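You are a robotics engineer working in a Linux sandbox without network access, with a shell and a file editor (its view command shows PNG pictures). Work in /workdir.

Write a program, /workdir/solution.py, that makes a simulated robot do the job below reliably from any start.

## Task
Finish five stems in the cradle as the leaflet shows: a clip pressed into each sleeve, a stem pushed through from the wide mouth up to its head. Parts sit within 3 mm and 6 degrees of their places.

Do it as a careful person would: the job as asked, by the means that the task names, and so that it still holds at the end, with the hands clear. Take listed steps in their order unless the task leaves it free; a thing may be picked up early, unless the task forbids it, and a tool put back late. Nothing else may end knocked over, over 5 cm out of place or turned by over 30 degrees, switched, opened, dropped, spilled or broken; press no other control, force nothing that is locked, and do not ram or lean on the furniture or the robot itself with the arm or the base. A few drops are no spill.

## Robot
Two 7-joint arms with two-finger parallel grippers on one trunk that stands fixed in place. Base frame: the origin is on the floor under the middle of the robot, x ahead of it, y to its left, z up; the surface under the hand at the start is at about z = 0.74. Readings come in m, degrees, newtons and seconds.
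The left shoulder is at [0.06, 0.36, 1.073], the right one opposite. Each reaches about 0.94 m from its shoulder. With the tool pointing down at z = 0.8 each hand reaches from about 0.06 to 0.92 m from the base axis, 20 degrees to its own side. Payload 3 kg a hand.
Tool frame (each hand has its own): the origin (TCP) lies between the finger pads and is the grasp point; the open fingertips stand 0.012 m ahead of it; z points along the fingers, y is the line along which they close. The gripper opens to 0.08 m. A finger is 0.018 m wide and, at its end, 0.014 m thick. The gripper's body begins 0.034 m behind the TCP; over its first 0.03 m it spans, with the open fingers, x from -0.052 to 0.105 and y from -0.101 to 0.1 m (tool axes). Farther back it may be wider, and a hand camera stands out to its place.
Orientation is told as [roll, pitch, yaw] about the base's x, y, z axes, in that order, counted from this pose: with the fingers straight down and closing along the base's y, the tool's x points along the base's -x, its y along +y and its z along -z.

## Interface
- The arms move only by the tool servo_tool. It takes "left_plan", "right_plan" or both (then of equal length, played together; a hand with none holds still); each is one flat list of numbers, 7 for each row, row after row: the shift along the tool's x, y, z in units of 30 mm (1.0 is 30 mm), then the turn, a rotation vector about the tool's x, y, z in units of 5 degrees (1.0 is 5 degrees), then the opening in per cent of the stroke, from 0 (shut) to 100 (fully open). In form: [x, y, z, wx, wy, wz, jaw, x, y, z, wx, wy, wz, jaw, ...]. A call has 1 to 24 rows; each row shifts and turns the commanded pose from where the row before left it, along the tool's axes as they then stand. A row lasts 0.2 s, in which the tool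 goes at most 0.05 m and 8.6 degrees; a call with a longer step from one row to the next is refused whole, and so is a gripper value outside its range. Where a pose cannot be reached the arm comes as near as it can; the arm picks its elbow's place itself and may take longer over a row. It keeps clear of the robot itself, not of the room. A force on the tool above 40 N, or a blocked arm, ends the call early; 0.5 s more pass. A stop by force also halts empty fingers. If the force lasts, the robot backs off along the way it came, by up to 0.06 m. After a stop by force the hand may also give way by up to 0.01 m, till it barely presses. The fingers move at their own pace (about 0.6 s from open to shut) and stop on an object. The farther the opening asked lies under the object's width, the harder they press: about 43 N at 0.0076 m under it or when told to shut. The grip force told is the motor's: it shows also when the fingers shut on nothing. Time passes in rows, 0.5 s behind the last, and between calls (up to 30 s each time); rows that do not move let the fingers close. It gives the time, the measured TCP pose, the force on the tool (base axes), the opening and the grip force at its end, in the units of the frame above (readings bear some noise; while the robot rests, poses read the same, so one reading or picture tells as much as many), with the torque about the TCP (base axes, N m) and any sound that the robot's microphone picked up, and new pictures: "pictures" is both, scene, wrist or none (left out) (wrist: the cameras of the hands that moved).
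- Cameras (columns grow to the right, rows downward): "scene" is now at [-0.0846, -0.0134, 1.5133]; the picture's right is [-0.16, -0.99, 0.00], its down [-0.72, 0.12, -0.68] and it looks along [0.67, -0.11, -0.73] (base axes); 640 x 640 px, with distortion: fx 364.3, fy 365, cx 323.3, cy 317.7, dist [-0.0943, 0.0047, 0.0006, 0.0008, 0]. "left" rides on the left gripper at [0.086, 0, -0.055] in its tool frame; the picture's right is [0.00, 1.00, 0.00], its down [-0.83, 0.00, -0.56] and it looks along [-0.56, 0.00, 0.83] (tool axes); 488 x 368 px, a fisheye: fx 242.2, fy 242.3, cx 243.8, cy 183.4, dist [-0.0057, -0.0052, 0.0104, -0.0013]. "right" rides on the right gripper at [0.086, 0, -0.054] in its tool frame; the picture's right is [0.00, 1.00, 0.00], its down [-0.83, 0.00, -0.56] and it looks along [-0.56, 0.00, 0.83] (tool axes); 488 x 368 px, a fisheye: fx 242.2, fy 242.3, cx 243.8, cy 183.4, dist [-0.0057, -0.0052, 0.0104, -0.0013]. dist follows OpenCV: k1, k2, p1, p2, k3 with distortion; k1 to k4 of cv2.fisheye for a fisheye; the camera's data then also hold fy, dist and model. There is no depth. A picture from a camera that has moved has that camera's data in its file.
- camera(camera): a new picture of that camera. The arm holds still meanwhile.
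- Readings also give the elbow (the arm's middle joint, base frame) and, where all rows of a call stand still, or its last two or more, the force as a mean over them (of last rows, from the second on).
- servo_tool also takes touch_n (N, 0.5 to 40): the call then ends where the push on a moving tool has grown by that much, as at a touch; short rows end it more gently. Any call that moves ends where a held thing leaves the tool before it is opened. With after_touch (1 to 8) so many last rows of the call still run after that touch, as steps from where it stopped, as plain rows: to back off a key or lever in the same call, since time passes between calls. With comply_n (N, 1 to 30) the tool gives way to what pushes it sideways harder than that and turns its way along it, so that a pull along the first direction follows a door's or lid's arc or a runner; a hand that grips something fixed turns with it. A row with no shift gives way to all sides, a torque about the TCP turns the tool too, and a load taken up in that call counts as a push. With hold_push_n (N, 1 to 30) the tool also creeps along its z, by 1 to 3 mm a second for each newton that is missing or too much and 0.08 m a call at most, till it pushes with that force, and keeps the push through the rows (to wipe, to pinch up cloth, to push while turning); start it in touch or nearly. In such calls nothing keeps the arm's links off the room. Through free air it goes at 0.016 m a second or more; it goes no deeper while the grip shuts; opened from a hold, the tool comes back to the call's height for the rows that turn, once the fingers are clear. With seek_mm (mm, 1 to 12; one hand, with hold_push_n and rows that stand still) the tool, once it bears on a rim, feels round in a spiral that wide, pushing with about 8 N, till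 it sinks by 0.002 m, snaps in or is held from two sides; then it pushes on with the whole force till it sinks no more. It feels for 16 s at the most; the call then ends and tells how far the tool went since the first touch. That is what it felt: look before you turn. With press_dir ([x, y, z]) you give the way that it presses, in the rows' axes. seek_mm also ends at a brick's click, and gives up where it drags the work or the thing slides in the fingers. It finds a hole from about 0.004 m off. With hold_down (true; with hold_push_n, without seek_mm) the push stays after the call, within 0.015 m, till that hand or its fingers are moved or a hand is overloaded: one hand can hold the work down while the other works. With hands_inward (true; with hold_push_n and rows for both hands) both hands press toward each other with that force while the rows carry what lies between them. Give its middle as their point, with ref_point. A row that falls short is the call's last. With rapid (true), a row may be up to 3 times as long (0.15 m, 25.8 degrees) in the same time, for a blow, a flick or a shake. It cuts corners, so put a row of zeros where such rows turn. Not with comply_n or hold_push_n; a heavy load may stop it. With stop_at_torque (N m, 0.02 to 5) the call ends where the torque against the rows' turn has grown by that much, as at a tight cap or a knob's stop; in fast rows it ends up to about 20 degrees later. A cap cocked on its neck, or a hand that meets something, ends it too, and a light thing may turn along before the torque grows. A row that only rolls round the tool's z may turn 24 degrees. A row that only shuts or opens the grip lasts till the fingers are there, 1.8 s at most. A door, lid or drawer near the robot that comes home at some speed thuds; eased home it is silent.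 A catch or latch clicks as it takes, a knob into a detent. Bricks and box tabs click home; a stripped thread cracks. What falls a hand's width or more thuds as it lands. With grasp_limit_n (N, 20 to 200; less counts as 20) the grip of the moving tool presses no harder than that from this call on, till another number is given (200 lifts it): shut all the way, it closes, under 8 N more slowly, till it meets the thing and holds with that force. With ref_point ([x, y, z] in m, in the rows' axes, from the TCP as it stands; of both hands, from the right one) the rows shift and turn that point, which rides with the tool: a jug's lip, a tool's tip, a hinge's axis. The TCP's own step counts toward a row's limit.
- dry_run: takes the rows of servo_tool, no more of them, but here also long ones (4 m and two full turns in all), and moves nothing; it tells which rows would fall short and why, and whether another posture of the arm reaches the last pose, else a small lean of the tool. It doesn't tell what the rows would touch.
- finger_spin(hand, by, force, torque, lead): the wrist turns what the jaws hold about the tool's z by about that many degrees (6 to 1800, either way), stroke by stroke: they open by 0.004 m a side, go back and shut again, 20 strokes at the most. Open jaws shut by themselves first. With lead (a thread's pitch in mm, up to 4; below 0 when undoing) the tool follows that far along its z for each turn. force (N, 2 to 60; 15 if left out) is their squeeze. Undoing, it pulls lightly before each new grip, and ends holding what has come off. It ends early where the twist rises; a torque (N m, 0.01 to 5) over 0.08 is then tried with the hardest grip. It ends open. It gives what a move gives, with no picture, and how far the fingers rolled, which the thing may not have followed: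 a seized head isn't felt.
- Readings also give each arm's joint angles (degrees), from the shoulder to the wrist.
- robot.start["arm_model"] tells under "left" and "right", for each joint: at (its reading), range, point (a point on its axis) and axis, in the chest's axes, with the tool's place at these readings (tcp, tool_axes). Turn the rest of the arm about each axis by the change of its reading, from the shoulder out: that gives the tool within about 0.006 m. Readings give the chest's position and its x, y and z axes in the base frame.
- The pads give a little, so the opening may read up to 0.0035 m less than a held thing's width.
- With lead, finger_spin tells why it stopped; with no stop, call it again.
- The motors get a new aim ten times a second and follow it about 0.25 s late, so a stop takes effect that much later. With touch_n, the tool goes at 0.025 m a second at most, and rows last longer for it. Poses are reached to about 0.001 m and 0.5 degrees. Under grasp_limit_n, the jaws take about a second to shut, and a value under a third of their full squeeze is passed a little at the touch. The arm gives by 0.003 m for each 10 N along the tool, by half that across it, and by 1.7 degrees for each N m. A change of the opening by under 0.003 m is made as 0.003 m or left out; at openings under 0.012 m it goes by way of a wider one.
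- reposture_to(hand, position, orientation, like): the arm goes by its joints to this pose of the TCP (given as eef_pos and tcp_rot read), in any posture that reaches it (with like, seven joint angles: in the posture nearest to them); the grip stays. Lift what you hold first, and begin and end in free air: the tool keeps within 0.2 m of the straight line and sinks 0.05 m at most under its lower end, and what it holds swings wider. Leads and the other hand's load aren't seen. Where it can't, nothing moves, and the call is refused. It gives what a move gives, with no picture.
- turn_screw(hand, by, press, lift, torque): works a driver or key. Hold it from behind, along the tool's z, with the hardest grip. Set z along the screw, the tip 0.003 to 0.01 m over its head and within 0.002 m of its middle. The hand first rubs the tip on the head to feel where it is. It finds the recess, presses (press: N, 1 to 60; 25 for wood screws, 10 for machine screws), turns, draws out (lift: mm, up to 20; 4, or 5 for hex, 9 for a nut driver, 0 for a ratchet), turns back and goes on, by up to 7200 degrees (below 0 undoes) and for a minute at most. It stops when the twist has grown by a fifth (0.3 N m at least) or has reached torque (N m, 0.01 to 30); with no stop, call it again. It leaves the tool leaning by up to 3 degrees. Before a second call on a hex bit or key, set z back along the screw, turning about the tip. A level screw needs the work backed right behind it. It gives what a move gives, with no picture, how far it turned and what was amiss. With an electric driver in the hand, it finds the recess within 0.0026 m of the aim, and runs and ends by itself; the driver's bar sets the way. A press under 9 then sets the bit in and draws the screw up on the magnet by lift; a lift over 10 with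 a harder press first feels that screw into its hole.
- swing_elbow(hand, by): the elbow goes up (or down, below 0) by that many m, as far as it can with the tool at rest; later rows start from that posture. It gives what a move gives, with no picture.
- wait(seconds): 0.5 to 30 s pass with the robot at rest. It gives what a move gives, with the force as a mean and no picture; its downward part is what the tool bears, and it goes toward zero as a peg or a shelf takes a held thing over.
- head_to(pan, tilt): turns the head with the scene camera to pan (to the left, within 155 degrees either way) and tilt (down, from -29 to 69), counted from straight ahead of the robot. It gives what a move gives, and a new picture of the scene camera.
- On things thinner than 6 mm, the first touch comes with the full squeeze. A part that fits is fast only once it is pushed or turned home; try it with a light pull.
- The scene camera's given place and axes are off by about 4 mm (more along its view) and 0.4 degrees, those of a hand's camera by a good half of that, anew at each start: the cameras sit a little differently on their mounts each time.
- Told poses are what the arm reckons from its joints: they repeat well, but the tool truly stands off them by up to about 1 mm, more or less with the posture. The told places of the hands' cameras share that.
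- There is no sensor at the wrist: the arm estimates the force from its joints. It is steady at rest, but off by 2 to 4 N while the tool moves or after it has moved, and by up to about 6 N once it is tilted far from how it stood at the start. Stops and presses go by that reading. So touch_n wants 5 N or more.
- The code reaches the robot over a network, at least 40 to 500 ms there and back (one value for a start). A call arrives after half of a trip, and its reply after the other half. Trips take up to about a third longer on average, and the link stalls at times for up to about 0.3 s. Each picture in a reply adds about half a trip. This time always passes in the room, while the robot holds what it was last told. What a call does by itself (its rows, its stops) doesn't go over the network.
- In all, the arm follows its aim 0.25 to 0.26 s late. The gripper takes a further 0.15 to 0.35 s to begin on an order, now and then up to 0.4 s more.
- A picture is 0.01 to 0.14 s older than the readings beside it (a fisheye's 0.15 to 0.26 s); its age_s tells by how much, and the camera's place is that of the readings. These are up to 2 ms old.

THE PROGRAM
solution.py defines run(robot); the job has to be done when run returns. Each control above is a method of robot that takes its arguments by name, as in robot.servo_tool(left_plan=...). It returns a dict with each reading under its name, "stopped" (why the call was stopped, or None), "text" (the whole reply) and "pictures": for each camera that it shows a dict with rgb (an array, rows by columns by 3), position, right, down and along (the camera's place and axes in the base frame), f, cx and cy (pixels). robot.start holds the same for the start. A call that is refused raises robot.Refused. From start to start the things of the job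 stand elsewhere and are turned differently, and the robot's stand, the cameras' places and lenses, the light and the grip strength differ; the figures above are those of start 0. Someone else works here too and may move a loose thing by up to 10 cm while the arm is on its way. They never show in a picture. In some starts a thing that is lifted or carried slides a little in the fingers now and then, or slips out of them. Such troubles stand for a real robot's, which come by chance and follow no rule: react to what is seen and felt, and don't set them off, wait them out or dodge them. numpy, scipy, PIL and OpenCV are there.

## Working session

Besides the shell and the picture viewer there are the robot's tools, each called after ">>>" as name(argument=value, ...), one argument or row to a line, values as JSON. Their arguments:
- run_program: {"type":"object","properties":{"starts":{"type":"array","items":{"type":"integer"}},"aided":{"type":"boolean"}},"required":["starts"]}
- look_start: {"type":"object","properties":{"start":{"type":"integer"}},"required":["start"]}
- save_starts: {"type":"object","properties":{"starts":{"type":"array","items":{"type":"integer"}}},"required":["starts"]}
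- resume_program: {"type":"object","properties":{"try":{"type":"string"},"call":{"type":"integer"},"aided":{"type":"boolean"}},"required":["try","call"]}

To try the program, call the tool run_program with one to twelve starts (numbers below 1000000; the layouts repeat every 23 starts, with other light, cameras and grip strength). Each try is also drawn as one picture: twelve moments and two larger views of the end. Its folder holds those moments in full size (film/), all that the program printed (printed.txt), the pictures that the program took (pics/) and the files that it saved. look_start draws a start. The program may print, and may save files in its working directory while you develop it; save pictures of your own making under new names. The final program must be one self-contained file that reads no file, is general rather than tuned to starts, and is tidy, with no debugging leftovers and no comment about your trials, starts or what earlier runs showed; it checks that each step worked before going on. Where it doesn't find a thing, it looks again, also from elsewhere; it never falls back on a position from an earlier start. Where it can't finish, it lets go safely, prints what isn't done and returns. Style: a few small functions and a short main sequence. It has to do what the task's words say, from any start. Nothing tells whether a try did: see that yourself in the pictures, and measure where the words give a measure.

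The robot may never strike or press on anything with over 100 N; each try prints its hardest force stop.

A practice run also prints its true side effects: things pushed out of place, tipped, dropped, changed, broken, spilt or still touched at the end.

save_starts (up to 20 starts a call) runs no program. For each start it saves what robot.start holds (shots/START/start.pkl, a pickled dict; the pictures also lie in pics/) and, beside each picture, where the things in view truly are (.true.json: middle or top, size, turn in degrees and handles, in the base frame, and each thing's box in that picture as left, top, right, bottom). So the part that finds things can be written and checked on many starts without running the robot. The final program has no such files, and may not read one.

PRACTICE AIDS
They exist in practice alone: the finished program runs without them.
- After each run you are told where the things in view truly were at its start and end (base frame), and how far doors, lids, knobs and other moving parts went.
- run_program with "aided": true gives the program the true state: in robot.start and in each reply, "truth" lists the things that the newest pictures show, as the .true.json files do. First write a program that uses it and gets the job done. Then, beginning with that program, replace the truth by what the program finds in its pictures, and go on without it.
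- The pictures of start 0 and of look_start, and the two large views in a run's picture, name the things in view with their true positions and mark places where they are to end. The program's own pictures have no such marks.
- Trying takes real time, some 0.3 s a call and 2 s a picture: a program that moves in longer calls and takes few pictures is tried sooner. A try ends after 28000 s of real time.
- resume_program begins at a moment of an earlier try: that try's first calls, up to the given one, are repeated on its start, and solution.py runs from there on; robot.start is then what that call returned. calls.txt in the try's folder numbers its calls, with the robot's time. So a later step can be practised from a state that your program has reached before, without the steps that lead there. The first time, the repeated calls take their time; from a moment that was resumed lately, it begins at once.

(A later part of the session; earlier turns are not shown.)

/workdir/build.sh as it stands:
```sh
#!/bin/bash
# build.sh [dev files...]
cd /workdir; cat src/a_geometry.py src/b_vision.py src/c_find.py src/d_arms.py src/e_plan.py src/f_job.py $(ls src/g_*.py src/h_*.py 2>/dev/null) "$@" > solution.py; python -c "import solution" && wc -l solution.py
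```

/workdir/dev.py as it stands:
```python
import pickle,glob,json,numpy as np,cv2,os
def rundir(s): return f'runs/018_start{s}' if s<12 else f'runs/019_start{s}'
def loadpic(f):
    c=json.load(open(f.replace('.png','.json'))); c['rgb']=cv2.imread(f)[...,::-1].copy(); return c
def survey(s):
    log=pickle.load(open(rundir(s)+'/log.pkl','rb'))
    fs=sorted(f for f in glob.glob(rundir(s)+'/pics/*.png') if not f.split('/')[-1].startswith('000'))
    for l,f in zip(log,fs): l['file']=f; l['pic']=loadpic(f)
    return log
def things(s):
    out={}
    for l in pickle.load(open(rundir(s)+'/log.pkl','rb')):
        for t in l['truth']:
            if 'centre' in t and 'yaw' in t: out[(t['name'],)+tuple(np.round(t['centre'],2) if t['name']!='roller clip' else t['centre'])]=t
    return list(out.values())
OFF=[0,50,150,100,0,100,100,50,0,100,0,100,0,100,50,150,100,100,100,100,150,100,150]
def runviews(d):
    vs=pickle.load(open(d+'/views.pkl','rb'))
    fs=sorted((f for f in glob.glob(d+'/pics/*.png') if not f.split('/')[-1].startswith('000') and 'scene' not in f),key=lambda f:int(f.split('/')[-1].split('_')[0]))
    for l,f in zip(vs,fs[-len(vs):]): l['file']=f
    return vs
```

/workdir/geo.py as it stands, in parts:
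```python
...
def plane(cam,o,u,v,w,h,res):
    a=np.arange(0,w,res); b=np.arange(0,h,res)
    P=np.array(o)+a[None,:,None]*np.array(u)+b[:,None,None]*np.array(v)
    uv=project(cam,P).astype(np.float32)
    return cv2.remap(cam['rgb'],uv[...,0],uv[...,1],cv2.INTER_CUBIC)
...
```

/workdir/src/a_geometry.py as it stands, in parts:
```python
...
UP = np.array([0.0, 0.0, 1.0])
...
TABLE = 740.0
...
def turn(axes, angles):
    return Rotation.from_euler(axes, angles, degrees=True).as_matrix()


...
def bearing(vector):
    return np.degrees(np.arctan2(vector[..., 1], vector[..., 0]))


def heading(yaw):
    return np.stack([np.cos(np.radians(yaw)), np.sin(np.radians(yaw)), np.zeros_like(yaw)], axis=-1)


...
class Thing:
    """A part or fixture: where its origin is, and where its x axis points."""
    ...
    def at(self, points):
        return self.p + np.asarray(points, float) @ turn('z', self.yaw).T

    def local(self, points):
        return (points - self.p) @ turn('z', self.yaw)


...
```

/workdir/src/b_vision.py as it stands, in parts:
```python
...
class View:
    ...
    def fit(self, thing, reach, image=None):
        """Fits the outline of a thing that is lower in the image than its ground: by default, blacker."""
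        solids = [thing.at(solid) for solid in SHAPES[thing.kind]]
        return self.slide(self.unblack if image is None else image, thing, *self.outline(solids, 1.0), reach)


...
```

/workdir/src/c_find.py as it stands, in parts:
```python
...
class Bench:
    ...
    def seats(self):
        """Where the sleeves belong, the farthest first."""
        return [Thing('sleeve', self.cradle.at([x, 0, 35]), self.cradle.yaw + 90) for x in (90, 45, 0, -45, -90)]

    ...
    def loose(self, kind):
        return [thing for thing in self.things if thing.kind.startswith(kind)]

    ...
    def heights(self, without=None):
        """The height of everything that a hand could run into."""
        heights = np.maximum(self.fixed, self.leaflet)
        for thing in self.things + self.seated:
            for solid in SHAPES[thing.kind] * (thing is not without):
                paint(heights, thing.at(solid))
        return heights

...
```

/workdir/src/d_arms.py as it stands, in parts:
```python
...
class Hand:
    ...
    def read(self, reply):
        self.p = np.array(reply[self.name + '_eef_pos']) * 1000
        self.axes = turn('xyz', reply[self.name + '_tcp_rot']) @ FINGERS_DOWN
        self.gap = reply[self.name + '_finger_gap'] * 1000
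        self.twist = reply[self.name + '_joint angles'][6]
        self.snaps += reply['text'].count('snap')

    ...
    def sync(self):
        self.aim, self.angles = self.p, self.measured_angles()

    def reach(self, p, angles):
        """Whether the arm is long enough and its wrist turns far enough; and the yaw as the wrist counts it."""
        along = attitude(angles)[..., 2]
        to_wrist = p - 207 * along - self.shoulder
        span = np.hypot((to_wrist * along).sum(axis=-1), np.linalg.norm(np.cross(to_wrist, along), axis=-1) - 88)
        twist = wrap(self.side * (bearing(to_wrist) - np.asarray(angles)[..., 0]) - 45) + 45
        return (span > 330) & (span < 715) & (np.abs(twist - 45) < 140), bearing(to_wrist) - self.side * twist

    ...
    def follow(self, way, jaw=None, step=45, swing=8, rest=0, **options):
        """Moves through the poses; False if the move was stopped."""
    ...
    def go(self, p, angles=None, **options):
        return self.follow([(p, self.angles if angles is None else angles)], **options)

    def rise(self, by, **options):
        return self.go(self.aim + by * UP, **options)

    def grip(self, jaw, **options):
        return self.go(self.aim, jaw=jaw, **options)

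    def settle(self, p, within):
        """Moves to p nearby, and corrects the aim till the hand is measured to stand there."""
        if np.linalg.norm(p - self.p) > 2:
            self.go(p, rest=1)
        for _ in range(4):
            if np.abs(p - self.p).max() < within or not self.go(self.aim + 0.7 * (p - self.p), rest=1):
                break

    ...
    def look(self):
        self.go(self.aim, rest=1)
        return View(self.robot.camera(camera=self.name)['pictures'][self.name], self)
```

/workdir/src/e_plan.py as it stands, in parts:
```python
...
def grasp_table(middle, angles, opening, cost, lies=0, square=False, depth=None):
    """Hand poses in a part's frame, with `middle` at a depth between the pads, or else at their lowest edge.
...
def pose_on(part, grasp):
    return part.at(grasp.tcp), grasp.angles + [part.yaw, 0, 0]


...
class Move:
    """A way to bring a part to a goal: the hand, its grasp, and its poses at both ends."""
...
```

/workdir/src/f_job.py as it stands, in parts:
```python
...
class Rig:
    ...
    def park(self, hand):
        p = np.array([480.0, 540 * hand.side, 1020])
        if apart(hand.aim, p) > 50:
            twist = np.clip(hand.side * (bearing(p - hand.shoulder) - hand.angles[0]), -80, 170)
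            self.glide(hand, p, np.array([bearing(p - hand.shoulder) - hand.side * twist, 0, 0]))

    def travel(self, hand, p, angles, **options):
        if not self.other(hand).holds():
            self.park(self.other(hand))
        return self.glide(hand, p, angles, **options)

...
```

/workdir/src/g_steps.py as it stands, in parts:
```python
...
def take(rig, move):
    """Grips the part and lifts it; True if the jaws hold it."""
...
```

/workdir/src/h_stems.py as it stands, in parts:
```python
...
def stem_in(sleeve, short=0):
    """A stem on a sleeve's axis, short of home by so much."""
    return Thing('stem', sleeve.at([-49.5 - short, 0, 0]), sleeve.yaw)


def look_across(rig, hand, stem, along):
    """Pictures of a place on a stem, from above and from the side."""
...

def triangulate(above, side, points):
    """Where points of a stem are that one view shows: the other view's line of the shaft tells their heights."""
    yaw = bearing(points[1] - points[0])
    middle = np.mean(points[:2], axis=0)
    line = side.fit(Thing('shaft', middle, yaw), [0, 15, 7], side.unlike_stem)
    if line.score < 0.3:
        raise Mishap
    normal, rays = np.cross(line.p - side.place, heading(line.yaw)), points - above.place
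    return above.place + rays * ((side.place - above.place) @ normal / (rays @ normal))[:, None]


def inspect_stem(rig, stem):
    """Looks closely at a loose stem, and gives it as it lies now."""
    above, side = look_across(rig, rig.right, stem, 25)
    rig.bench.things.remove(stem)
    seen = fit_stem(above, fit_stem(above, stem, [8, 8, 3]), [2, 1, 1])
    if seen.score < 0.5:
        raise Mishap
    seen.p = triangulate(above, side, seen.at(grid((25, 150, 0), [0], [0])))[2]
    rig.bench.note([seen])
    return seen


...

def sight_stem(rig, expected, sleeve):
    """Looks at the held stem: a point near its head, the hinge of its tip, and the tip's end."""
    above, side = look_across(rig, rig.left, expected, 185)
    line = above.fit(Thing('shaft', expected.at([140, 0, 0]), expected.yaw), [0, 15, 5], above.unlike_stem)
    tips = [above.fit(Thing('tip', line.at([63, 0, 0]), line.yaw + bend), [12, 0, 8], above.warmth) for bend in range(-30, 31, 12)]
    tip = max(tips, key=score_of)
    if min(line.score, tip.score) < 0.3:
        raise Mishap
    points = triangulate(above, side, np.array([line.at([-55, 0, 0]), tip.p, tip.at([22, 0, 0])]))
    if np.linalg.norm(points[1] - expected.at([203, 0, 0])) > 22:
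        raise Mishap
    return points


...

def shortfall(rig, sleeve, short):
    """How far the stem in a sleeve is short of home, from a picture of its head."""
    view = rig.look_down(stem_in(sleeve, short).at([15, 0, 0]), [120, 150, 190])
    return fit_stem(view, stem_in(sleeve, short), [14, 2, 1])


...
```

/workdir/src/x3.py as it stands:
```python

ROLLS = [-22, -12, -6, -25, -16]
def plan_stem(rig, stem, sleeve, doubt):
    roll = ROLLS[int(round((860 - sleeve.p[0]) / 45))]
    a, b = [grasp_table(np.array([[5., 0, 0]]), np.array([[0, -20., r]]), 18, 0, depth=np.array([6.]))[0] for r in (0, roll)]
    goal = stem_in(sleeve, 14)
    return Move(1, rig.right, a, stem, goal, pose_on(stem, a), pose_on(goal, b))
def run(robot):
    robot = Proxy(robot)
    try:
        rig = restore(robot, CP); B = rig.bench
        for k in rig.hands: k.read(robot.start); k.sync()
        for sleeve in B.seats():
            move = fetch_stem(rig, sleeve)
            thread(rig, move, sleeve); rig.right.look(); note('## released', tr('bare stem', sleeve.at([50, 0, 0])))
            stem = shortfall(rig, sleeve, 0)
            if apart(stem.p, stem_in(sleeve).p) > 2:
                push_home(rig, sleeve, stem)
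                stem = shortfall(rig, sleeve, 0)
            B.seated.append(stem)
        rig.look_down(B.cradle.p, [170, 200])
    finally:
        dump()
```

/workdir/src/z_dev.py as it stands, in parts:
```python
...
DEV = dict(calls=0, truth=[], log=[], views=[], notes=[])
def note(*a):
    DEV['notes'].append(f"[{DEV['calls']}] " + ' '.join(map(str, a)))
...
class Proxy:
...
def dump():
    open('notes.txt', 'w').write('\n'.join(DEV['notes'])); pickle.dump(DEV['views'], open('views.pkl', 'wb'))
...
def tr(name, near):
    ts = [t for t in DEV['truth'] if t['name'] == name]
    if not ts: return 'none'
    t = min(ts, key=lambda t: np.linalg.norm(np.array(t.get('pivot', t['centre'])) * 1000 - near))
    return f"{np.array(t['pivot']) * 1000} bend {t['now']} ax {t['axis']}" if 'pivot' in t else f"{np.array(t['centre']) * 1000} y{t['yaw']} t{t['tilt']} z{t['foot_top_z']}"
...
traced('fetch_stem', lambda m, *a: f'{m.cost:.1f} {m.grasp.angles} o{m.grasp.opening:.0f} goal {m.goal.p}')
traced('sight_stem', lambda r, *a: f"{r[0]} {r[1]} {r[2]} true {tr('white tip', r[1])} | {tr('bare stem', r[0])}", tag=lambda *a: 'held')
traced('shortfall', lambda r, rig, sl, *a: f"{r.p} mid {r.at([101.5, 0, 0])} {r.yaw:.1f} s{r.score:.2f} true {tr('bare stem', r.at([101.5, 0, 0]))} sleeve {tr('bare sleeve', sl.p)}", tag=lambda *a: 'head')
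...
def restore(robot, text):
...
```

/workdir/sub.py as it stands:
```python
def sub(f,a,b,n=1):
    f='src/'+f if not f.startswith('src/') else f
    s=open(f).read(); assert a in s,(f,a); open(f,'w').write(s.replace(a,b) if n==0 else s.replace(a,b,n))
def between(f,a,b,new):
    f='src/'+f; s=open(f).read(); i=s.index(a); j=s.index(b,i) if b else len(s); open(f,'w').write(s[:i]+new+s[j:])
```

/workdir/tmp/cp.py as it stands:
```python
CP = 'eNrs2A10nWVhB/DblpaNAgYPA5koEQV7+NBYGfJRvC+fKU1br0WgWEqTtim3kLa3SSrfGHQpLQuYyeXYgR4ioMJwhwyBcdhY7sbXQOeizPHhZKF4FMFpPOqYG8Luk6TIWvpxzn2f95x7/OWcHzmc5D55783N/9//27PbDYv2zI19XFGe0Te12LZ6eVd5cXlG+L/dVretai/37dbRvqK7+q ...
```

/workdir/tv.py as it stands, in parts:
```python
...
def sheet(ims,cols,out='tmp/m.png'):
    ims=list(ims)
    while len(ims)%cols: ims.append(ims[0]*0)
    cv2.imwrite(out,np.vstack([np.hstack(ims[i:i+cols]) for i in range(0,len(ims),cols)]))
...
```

View /workdir/tmp/m.png

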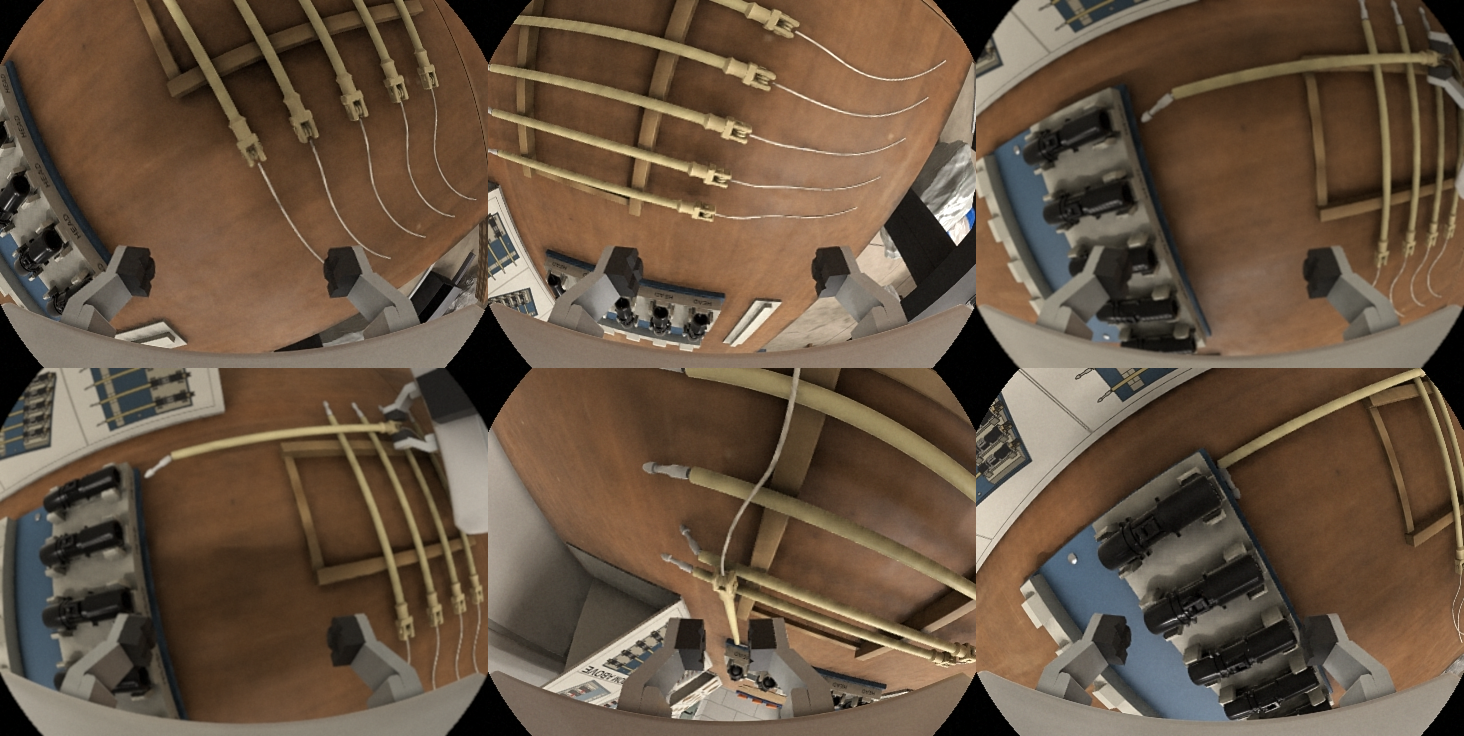

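```bash
cd /workdir && python - <<'E'
from sub import *
between('h_stems.py','def triangulate','def inspect_stem','''def meet(view, points, origin, normal):
    """Where the camera's rays through the points meet a plane."""
    rays = points - view.place
    return view.place + rays * ((origin - view.place) @ normal / (rays @ normal))[..., None]


def triangulate(above, side, points):
    """Where points of a stem are that one view shows: the other view's line of the shaft tells their heights."""
    line = side.fit(Thing('shaft', np.mean(points[:2], axis=0), bearing(points[1] - points[0])), [0, 15, 7], side.unlike_stem)
    if line.score < 0.3:
        raise Mishap
    return meet(above, points, side.place, np.cross(line.p - side.place, heading(line.yaw)))


''')
between('h_stems.py','def sight_stem','def shortfall','''def sight_stem(rig, expected, roll, sleeve):
    """Looks at the held stem and the sleeve: a point on the shaft, the tip's hinge and its end, in the sleeve's frame."""
    above, side = look_across(rig, rig.left, expected, 200)
    line = above.fit(Thing('shaft', expected.at([140, 0, 0]), expected.yaw), [0, 15, 5], above.unlike_stem)
    tips = [above.fit(Thing('tip', line.at([63, 0, 0]), line.yaw + bend), [12, 0, 8], above.warmth) for bend in range(-30, 31, 12)]
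    tip, sleeve = max(tips, key=score_of), above.fit(sleeve, [3, 3, 0])
    rear, hinge = triangulate(above, side, np.array([line.at([-55, 0, 0]), tip.p]))
    if min(line.score, tip.score, sleeve.score) < 0.3 or np.linalg.norm(hinge - expected.at([203, 0, 0])) > 22:
        raise Mishap
    end = meet(above, tip.at([22, 0, 0]), hinge, turn('ZX', [expected.yaw, roll])[:, 2])
    return sleeve.local(np.array([rear, hinge, end]))


def thread(rig, move, sleeve):
    """Aims the held stem's tip at the sleeve's mouth, and pushes the stem in as far as the hand can."""
    hand, (end, angles) = move.hand, move.end
    forward = heading(sleeve.yaw)
    ready = stem_in(sleeve, 225)
    start = end + ready.p - move.goal.p
    if not hand.follow([(np.r_[start[:2], hand.aim[2]], hand.angles), (start, hand.angles)], step=25, rest=1):
        raise Mishap
    hand.settle(start, 0.7)
    rear, hinge, tip = sight_stem(rig, ready, angles[2] - move.start[1][2], sleeve)
    rig.park(rig.left)
    held = replace(sleeve, p=hand.p)
    hand.settle(held.at([-42, 0, 0] - tip), 0.6)
    held.p = held.p + hand.aim - hand.p
    hand.follow([(held.at([-29, 0, 0] - tip), hand.angles), (held.at([-46, 0, 0] - hinge), hand.angles)], step=3, touch_n=8)
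    hand.go(end + 16 * forward * (move.grasp.opening > 15) + held.p - start - 0.5 * UP, touch_n=7)
    hand.grip(hand.gap + 8)
    hand.go(hand.aim - 25 * hand.axes[:, 2], step=8)


''')
sub('z_dev.py','''f"{r[0]} {r[1]} {r[2]} true {tr('white tip', r[1])} | {tr('bare stem', r[0])}"''','''f"{r[0]} {r[1]} {r[2]} true {tr('white tip', a[3].at(r[1]))} | {tr('bare stem', a[3].at(r[0]))} | {tr('bare sleeve', a[3].p)}"''')
E
./build.sh src/z_dev.py tmp/cp.py src/x3.py
```

```text
1284 solution.py
```

>>> resume_program(
  try="030_start14",
  call=467,
  aided=true,
)

```text
start 14: the program crashed; ended at 910 s after 75 calls; force stops 0; side effects: th stem2 is still touched; picture: runs/032_start14/film.png
truly, at the start (base frame, m): bare sleeve middle [0.636, 0.308, 0.748], turned -83.0 degrees; bare stem middle [0.797, -0.199, 0.755], turned -2.0 degrees; bare sleeve middle [0.802, 0.303, 0.748], turned -13.0 degrees; bare stem middle [0.794, -0.234, 0.755], turned -4.0 degrees; bare sleeve middle [0.776, 0.23, 0.748], turned -167.0 degrees; bare stem middle [0.791, -0.27, 0.755], turned -5.0 degrees; bare sleeve middle [0.562, 0.282, 0.748], turned 43.0 degrees; bare stem middle [0.787, -0.306, 0.755], turned -6.0 degrees; bare sleeve middle [0.874, 0.226, 0.748], turned -143.0 degrees; bare stem middle [0.784, -0.341, 0.755], turned -8.0 degrees; tied white cord middle [0.633, -0.199, 0.745]; tied white cord middle [0.629, -0.231, 0.745]; tied white cord middle [0.625, -0.266, 0.745]; tied white cord middle [0.621, -0.301, 0.744]; tied white cord middle [0.617, -0.333, 0.744]; clip bar middle [0.597, 0.033, 0.746], turned -90.0 degrees
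truly, at the end (base frame, m): bare sleeve middle [0.725, -0.017, 0.776], turned 90.0 degrees; bare stem middle [0.861, 0.035, 0.774], turned 89.0 degrees; bare sleeve middle [0.77, -0.017, 0.776], turned 90.0 degrees; bare stem middle [0.817, -0.19, 0.776], turned 89.0 degrees; bare sleeve middle [0.68, -0.017, 0.776], turned 90.0 degrees; bare stem middle [0.79, -0.268, 0.755], turned -3.0 degrees; bare sleeve middle [0.815, -0.018, 0.776], turned 90.0 degrees; bare stem middle [0.788, -0.291, 0.755], turned 4.0 degrees; bare sleeve middle [0.86, -0.016, 0.776], turned 90.0 degrees; bare stem middle [0.781, -0.329, 0.755], turned 14.0 degrees; roller clip middle [0.725, -0.015, 0.784], turned 90.0 degrees; roller clip middle [0.86, -0.014, 0.784], turned 90.0 degrees; roller clip middle [0.77, -0.015, 0.784], turned 90.0 degrees; roller clip middle [0.815, -0.016, 0.784], turned 92.0 degrees; stem rest middle [0.804, -0.271, 0.746], turned -95.0 degrees; tied white cord middle [0.795, -0.348, 0.758]
truly, parts that move: flat brown box right lid wing turns from 90 (shut) to 0 (open) degrees: 0 at the start, 0 to 0 on the way, 0 at the end; white tip turns from 0 (shut) to 90 (open) degrees: 3 at the start, 2.2 to 53.6 on the way, 9.8 at the end
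[542] ## MISHAP in sight_stem
Traceback (most recent call last):
  File "solution.py", line 1276, in run
    thread(rig, move, sleeve); rig.right.look(); note('## released', tr('bare stem', sleeve.at([50, 0, 0])))
    ~~~~~~^^^^^^^^^^^^^^^^^^^
  File "solution.py", line 1146, in thread
    rear, hinge, tip = sight_stem(rig, ready, angles[2] - move.start[1][2], sleeve)
                       ~~~~~~~~~~^^^^^^^^^^^^^^^^^^^^^^^^^^^^^^^^^^^^^^^^^^^^^^^^^^
  File "solution.py", line 1221, in g
    try: r = f(*a, **k)
             ~^^^^^^^^^
  File "solution.py", line 1132, in sight_stem
    raise Mishap
<run_path>.Mishap
```

```bash
cd /workdir; cut -c1-260 runs/032_start14/notes.txt | sed -n 16,120p; ls runs/032_start14/pics
```

```text
[483] r 16 [ 619.2 -193.9  874. ] [-23.3 -18.5  97.8] F [-0.3 -0.4  1.7] gap 11.0   
[483] ## fetch_stem 1.0 [  0. -20.   0.] o18 goal [860.4 -80.8 775. ] 43s
[484] r 16 [ 858.1 -288.2  778.2] [-23.1 -18.5  97.8] F [ 0.2 -0.9  0.8] gap 11.0   
[485] r 2 [ 858.  -289.5  778.9] [-23.1 -18.5  97.9] F [ 0.  -0.6  0.8] gap 11.0   
[486] r 2 [ 858.9 -288.3  780.1] [-23.1 -18.5  97.8] F [ 0.  -0.4  0.8] gap 11.0   
[487] l 22 [800.2 -76.3 828.8] [  0.   20.1 165.2] F [-1.  -1.  -1.8] gap 80.0   
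[488] l 2 [800.5 -76.1 829.5] [  0.   20.2 165.3] F [ 1.9 -1.5 -0.6] gap 80.0   
[490] l 8 [732.5 -92.3 817.1] [   0.4   49.9 -179.7] F [-0.9 -2.  -3.2] gap 80.0   
[491] l 1 [732.5 -91.9 809.1] [   0.2   49.8 -179.8] F [-1.2 -1.1  0.6] gap 80.0 {'touch_n': 8}  
[492] l 2 [732.5 -91.9 809.1] [   0.3   49.8 -179.7] F [-1.2 -0.9  0.3] gap 80.0   
[493] ## sight_stem [-188.1   -0.4    1.6] [-71.1  -1.    2.5] [-50.6   7.7  -1. ] true [ 889. -285.  755.] bend 2.8 ax [0.0, 0.0, 1.0] | [ 861. -190.  776.] y90.0 t22 z[0.769, 0.783] | [860. -18. 776.] y90.0 t0 z[0.767, 0.784] 22s
[494] l 22 [ 478.   540.5 1017.9] [   0.5   -0.1 -146.4] F [2.5 0.4 0.6] gap 80.0   
[495] r 2 [ 865.4 -279.3  778.8] [-23.1 -18.5  97.9] F [-0.2  0.6  1.7] gap 11.0   
[496] r 2 [ 866.8 -279.2  781.4] [-23.1 -18.5  97.9] F [-0.9  0.4  0.7] gap 11.0   
[497] r 9 [ 858.2 -264.4  777.5] [-23.1 -18.5  97.8] F [-0.8  0.8  1.4] gap 11.0 {'touch_n': 8}  
[498] r 5 [859.3 -67.7 779.4] [-23.1 -18.5  97.9] F [-0.3 -2.4  0.9] gap 11.0 {'touch_n': 7} stopped in row 5 (right hand): the force on the tool changed by as much as was asked; the commanded pose now lies on the row's line, as far along as the tool got 
[499] r 1 [858.3 -67.5 779.5] [-23.1 -18.5  97.9] F [-0.3 -1.1  0.8] gap 19.0   
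[500] r 4 [849.7 -76.1 801.4] [-23.2 -18.5  97.9] F [ 0.2 -0.1  0.8] gap 19.0   
[501] r 2 [849.6 -76.  800.9] [-23.1 -18.5  97.9] F [-0.5  0.4  1.5] gap 19.0   
[502] ## released [860.  31. 774.] y90.0 t0 z[0.77, 0.778]
[503] r 13 [806. -20. 817.] [  0.   20.1 149.8] F [-0.3  0.1 -0.5] gap 80.0   
[504] r 1 [805.9 -20.1 814.1] [  0.   20.  149.7] F [0.8 1.  1. ] gap 80.0 {'touch_n': 8}  
[505] r 2 [805.9 -20.1 813.9] [  0.   20.  149.7] F [0.8 0.9 0.7] gap 80.0   
[506] ## shortfall [860.9 -69.9 775. ] mid [860.4  31.6 775. ] 90.3 s0.45 true [860.  31. 774.] y90.0 t0 z[0.77, 0.778] sleeve [860. -16. 776.] y90.0 t0 z[0.767, 0.784] 6s
[507] r 8 [844.3 -90.4 816.9] [   0.    35.2 -179.8] F [-0.3  1.   0.5] gap 0.0   
[508] r 2 [845.4 -89.8 816.9] [   0.    35.2 -179.9] F [-0.7  0.3  1.2] gap 0.0   
[509] r 1 [845.4 -89.6 788.5] [   0.    35.2 -179.9] F [-0.4  1.9  0.8] gap 0.0 {'touch_n': 6}  
[510] r 1 [845.5 -89.4 779.9] [   0.    35.2 -179.9] F [-0.9 -0.1  1.1] gap 0.0 {'touch_n': 6}  
[511] r 1 [845.2 -79.3 779.9] [   0.1   35.2 -179.9] F [-0.7 -4.6  0.7] gap 0.0 {'touch_n': 6}  
[512] r 1 [843.9 -81.7 779.9] [   0.    35.2 -179.9] F [ 0.9  0.8 -0.6] gap 0.0   
[513] r 3 [843.9 -82.5 804.6] [   0.    35.1 -179.9] F [-0.8  0.1 -1.3] gap 0.0   
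[514] r 5 [796.8 -50.9 815.7] [  0.1  20.1 180. ] F [ 0.3 -0.2  0.4] gap 80.0   
[515] r 1 [797.1 -51.2 814.3] [  0.   20.  179.9] F [-0.4  0.4 -0.2] gap 80.0 {'touch_n': 8}  
[516] r 2 [797.  -51.2 814.4] [  0.   20.  179.9] F [-0.5  0.5 -0.1] gap 80.0   
[517] ## shortfall [859.7 -65.8 775. ] mid [860.4  35.7 775. ] 89.6 s0.39 true [861.  35. 774.] y89.0 t0 z[0.77, 0.778] sleeve [860. -16. 776.] y90.0 t0 z[0.767, 0.784] 5s
[518] r 9 [ 655.6 -229.4  815.7] [  0.   20.1 179.9] F [-0.6  0.4  0.4] gap 80.0   
[519] r 1 [ 655.7 -229.3  809.6] [  0.1  20.  179.9] F [-0.2 -0.2  1.5] gap 80.0 {'touch_n': 8}  
[520] r 2 [ 655.7 -229.3  809.4] [  0.1  20.  179.9] F [-0.3 -0.1  1.8] gap 80.0   
[522] r 15 [ 709.8 -258.1  835.7] [ 0.  -0.1 89.8] F [ 0.1 -1.2 -0.2] gap 80.0   
[523] r 2 [ 709.7 -258.2  835.7] [ 0.  -0.1 89.9] F [ 0.1 -1.3 -0.3] gap 80.0   
[524] ## inspect_stem [ 693.5 -218.6  754.9] mid [ 794.8 -225.6  754.9] -4.0 s0.64 true [ 794. -227.  755.] y-4.0 t135 z[0.748, 0.762] 11s
[525] r 16 [ 695.7 -218.4  817.2] [  0.3 -20.   -4.2] F [0.2 0.1 0.9] gap 18.5   
[526] r 2 [ 695.4 -218.5  768.2] [  0.2 -20.   -4.1] F [-0.4 -0.7  2.3] gap 18.5 {'touch_n': 6}  
[527] r 2 [ 696.2 -218.1  769.7] [  0.2 -20.   -4. ] F [-0.7  0.2 -0.2] gap 18.5   
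[528] r 1 [ 696.3 -218.4  760.2] [  0.2 -20.   -4. ] F [-0.6  1.2  1.5] gap 18.5 {'touch_n': 6}  
[529] r 1 [ 696.2 -218.4  760.2] [  0.2 -20.   -4. ] F [-0.9  1.3  1.4] gap 13.0 {'grasp_limit_n': 30}  
[530] r 3 [ 696.3 -218.5  785.9] [  0.2 -20.   -4. ] F [-0.5  0.3  0.4] gap 13.0   
[530] ## take True gap 13.0 12s
[531] r 24 [ 619.1 -218.1  875.3] [ -6.3 -20.2  45. ] F [-0.4  0.6  0.9] gap 13.0   
[532] r 16 [ 618.6 -217.8  875. ] [-12.8 -19.7  94.2] F [-0.3 -0.9  1.1] gap 13.0   
[532] ## fetch_stem 1.0 [  0. -20.   0.] o18 goal [815.4 -80.9 775. ] 41s
[533] r 14 [ 813.7 -289.   779.9] [-12.9 -19.7  94.3] F [-0.1  0.3  0.6] gap 13.0   
[534] r 2 [ 813.7 -289.   780. ] [-12.9 -19.7  94.3] F [-0.1  0.6  0.8] gap 13.0   
[535] r 2 [ 814.6 -288.6  780. ] [-12.9 -19.7  94.3] F [-0.1 -0.6  0.3] gap 13.0   
[536] l 22 [757.5 -76.1 832.3] [  0.4  20.2 165.5] F [ 1.2  0.4 -2.1] gap 80.0   
[537] l 2 [757.6 -75.8 832.2] [  0.4  20.2 165.5] F [ 0.9  1.1 -2.5] gap 80.0   
[539] l 8 [689.4 -93.3 819.6] [   0.8   50.2 -178.9] F [-0.7 -2.1 -3.1] gap 80.0   
[540] l 1 [689.5 -92.7 812.5] [   0.7   50.2 -179. ] F [-1.  -2.5 -1.9] gap 80.0 {'touch_n': 8}  
[541] l 2 [689.4 -92.5 812.1] [   0.6   50.2 -179. ] F [-1.  -2.2 -1.8] gap 80.0   
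[542] ## MISHAP in sight_stem
524_right.json
524_right.png
527_right.json
527_right.png
542_left.json
542_left.png
546_left.json
546_left.png
555_right.json
555_right.png
559_right.json
559_right.png
571_right.json
571_right.png
575_right.json
575_right.png
578_right.json
578_right.png
593_left.json
593_left.png
597_left.json
597_left.png
```

```bash
cd /workdir && python -c "
import cv2,numpy as np
d='runs/032_start14/pics/'
ims=[cv2.imread(d+f+'.png') for f in ['542_left','555_right','571_right','575_right','593_left','597_left']]
cv2.imwrite('tmp/m.png',np.vstack([np.hstack(ims[:3]),np.hstack(ims[3:])]))
"
```

```text
(no output)
```

View /workdir/tmp/m.png

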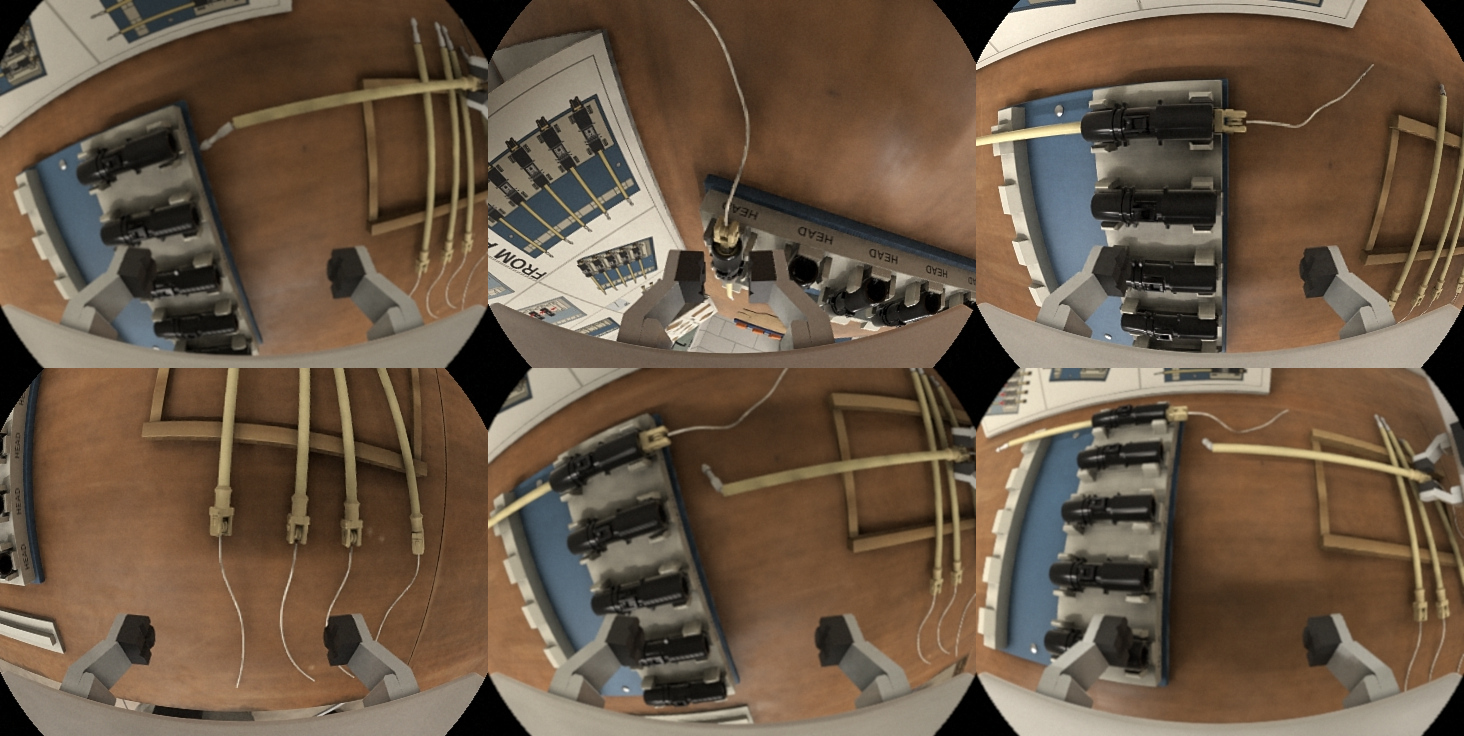

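```bash
cd /workdir && cat > src/x5.py <<'E'

ROLLS = [-18, -12, -6, -25, -16]
def plan_stem(rig, stem, sleeve, doubt):
    roll = ROLLS[int(round((860 - sleeve.p[0]) / 45))]
    a, b = [grasp_table(np.array([[5., 0, 0]]), np.array([[0, -20., r]]), 18, 0, depth=np.array([6.]))[0] for r in (0, roll)]
    goal = stem_in(sleeve, 14)
    return Move(1, rig.right, a, stem, goal, pose_on(stem, a), pose_on(goal, b))
def watch(rig, tag):
    rig.left.look()
    ts = sorted([t for t in DEV['truth'] if t['name'] in ('bare stem', 'stem rest')], key=lambda t: -t['centre'][1])
    note('##', tag, ' | '.join(f"{np.array(t['centre'])*1000} y{t['yaw']} t{t.get('tilt')}" for t in ts), 'bend', [t['now'] for t in DEV['truth'] if t['name'] == 'white tip'])
def run(robot):
    robot = Proxy(robot)
    try:
        rig = restore(robot, CP); B = rig.bench
        for k in rig.hands: k.read(robot.start); k.sync()
        sleeve = B.seats()[0]; hand = rig.right
        stem = max(B.loose('stem'), key=lambda s: s.p[1])
        move = plan_stem(rig, inspect_stem(rig, stem), sleeve, 0)
        take(rig, move)
        rig.travel(rig.left, np.array([640., 10, 850]), np.array([135., 50, 0]), jaw=80); watch(rig, 'taken')
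        high = np.r_[min(hand.aim[0], 620), hand.aim[1], TABLE + 135]
        turned = np.r_[hand.reach(high, move.end[1])[1], move.end[1][1:]]
        hand.go(np.r_[hand.aim[:2], high[2]], step=25); watch(rig, 'up')
        hand.go(high, step=25); watch(rig, 'back')
        hand.go(high, turned, swing=3); watch(rig, 'turned')
        start = move.end[0] + stem_in(sleeve, 225).p - move.goal.p
        hand.go((high + np.r_[start[:2], high[2]]) / 2, step=25); watch(rig, 'half')
        hand.go(np.r_[start[:2], high[2]], step=25); watch(rig, 'over')
        hand.rise(-45, step=25); watch(rig, 'lower')
        hand.go(start, step=25); watch(rig, 'down')
        hand.go(start + [0, 60, 20], step=5); watch(rig, 'fwd')
        hand.go(start + [0, 120, 20], step=5); watch(rig, 'fwd')
    finally:
        dump()
E
./build.sh src/z_dev.py tmp/cp.py src/x5.py
```

```text
1296 solution.py
```

>>> resume_program(
  try="030_start14",
  call=467,
  aided=true,
)

```text
start 14: the program ran to its end; ended at 835 s after 45 calls; force stops 0; side effects: th stem1 is still touched; picture: runs/033_start14/film.png
truly, at the start (base frame, m): bare sleeve middle [0.636, 0.308, 0.748], turned -83.0 degrees; bare stem middle [0.797, -0.199, 0.755], turned -2.0 degrees; bare sleeve middle [0.802, 0.303, 0.748], turned -13.0 degrees; bare stem middle [0.794, -0.234, 0.755], turned -4.0 degrees; bare sleeve middle [0.776, 0.23, 0.748], turned -167.0 degrees; bare stem middle [0.791, -0.27, 0.755], turned -5.0 degrees; bare sleeve middle [0.562, 0.282, 0.748], turned 43.0 degrees; bare stem middle [0.787, -0.306, 0.755], turned -6.0 degrees; bare sleeve middle [0.874, 0.226, 0.748], turned -143.0 degrees; bare stem middle [0.784, -0.341, 0.755], turned -8.0 degrees; tied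 white cord middle [0.633, -0.199, 0.745]; tied white cord middle [0.629, -0.231, 0.745]; tied white cord middle [0.625, -0.266, 0.745]; tied white cord middle [0.621, -0.301, 0.744]; tied white cord middle [0.617, -0.333, 0.744]; clip bar middle [0.597, 0.033, 0.746], turned -90.0 degrees
truly, at the end (base frame, m): bare sleeve middle [0.725, -0.017, 0.776], turned 90.0 degrees; bare stem middle [0.859, -0.072, 0.796], turned 90.0 degrees; bare sleeve middle [0.77, -0.017, 0.776], turned 90.0 degrees; bare stem middle [0.794, -0.234, 0.755], turned -4.0 degrees; bare sleeve middle [0.68, -0.017, 0.776], turned 90.0 degrees; bare stem middle [0.791, -0.27, 0.755], turned -5.0 degrees; bare sleeve middle [0.815, -0.018, 0.776], turned 90.0 degrees; bare stem middle [0.787, -0.306, 0.755], turned -6.0 degrees; bare sleeve middle [0.837, 0.039, 0.769], turned 91.0 degrees; bare stem middle [0.784, -0.341, 0.755], turned -8.0 degrees; roller clip middle [0.68, -0.015, 0.784], turned 91.0 degrees; roller clip middle [0.725, -0.015, 0.784], turned 90.0 degrees; roller clip middle [0.83, 0.042, 0.772], turned 91.0 degrees; roller clip middle [0.77, -0.015, 0.784], turned 90.0 degrees; roller clip middle [0.815, -0.016, 0.784], turned 92.0 degrees; tied white cord middle [0.864, -0.232, 0.771]
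truly, parts that move: flat brown box right lid wing turns from 90 (shut) to 0 (open) degrees: 0 at the start, 0 to 0 on the way, 0 at the end; white tip turns from 0 (shut) to 90 (open) degrees: 6 at the start, -7 to 6.1 on the way, -7 at the end
```

```bash
cd /workdir; grep "##" runs/033_start14/notes.txt | cut -c1-300; python -c "
import cv2,numpy as np,glob
from tv import *
fs=sorted(glob.glob('runs/033_start14/pics/*left.png'))[-10:]
sheet([cv2.imread(f)[:330] for f in fs[:9]],3)
"
```

```text
[475] ## inspect_stem [ 696.3 -194.   755.3] mid [ 797.7 -198.   755.3] -2.3 s0.64 true [ 797. -199.  755.] y-2.0 t0 z[0.751, 0.759] 11s
[481] ## take True gap 10.9 10s
[484] ## taken [ 797. -198.  780.] y-2.0 t0 | [ 794. -234.  755.] y-4.0 t0 | [ 791. -270.  755.] y-5.0 t0 | [ 787. -306.  755.] y-6.0 t0 | [ 784. -341.  755.] y-8.0 t0 bend []
[487] ## up [ 798. -198.  869.] y-2.0 t0 | [ 794. -234.  755.] y-4.0 t0 | [ 791. -270.  755.] y-5.0 t0 | [ 787. -306.  755.] y-6.0 t0 | [ 784. -341.  755.] y-8.0 t0 bend []
[490] ## back [ 717. -199.  869.] y-2.0 t0 | [ 794. -234.  755.] y-4.0 t0 | [ 791. -270.  755.] y-5.0 t0 | [ 787. -306.  755.] y-6.0 t0 | [ 784. -341.  755.] y-8.0 t0 bend []
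[494] ## turned [622. -96. 870.] y89.0 t18 | [ 794. -234.  755.] y-4.0 t0 | [ 791. -270.  755.] y-5.0 t0 | [ 787. -306.  755.] y-6.0 t0 | [ 784. -341.  755.] y-8.0 t0 bend [6.1]
[497] ## half [ 741. -144.  869.] y90.0 t18 | [ 794. -234.  755.] y-4.0 t0 | [ 791. -270.  755.] y-5.0 t0 | [ 787. -306.  755.] y-6.0 t0 | [ 784. -341.  755.] y-8.0 t0 bend []
[500] ## over [ 860. -191.  868.] y90.0 t18 | [ 794. -234.  755.] y-4.0 t0 | [ 791. -270.  755.] y-5.0 t0 | [ 787. -306.  755.] y-6.0 t0 | [ 784. -341.  755.] y-8.0 t0 bend []
[503] ## lower [ 860. -191.  823.] y90.0 t18 | [ 794. -234.  755.] y-4.0 t0 | [ 791. -270.  755.] y-5.0 t0 | [ 787. -306.  755.] y-6.0 t0 | [ 784. -341.  755.] y-8.0 t0 bend []
[506] ## down [ 860. -191.  774.] y90.0 t18 | [ 794. -234.  755.] y-4.0 t0 | [ 791. -270.  755.] y-5.0 t0 | [ 787. -306.  755.] y-6.0 t0 | [ 784. -341.  755.] y-8.0 t0 bend [3.0]
[509] ## fwd [ 860. -131.  796.] y90.0 t18 | [ 794. -234.  755.] y-4.0 t0 | [ 791. -270.  755.] y-5.0 t0 | [ 787. -306.  755.] y-6.0 t0 | [ 784. -341.  755.] y-8.0 t0 bend [-7.0]
[512] ## fwd [859. -72. 796.] y90.0 t18 | [ 794. -234.  755.] y-4.0 t0 | [ 791. -270.  755.] y-5.0 t0 | [ 787. -306.  755.] y-6.0 t0 | [ 784. -341.  755.] y-8.0 t0 bend []
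```

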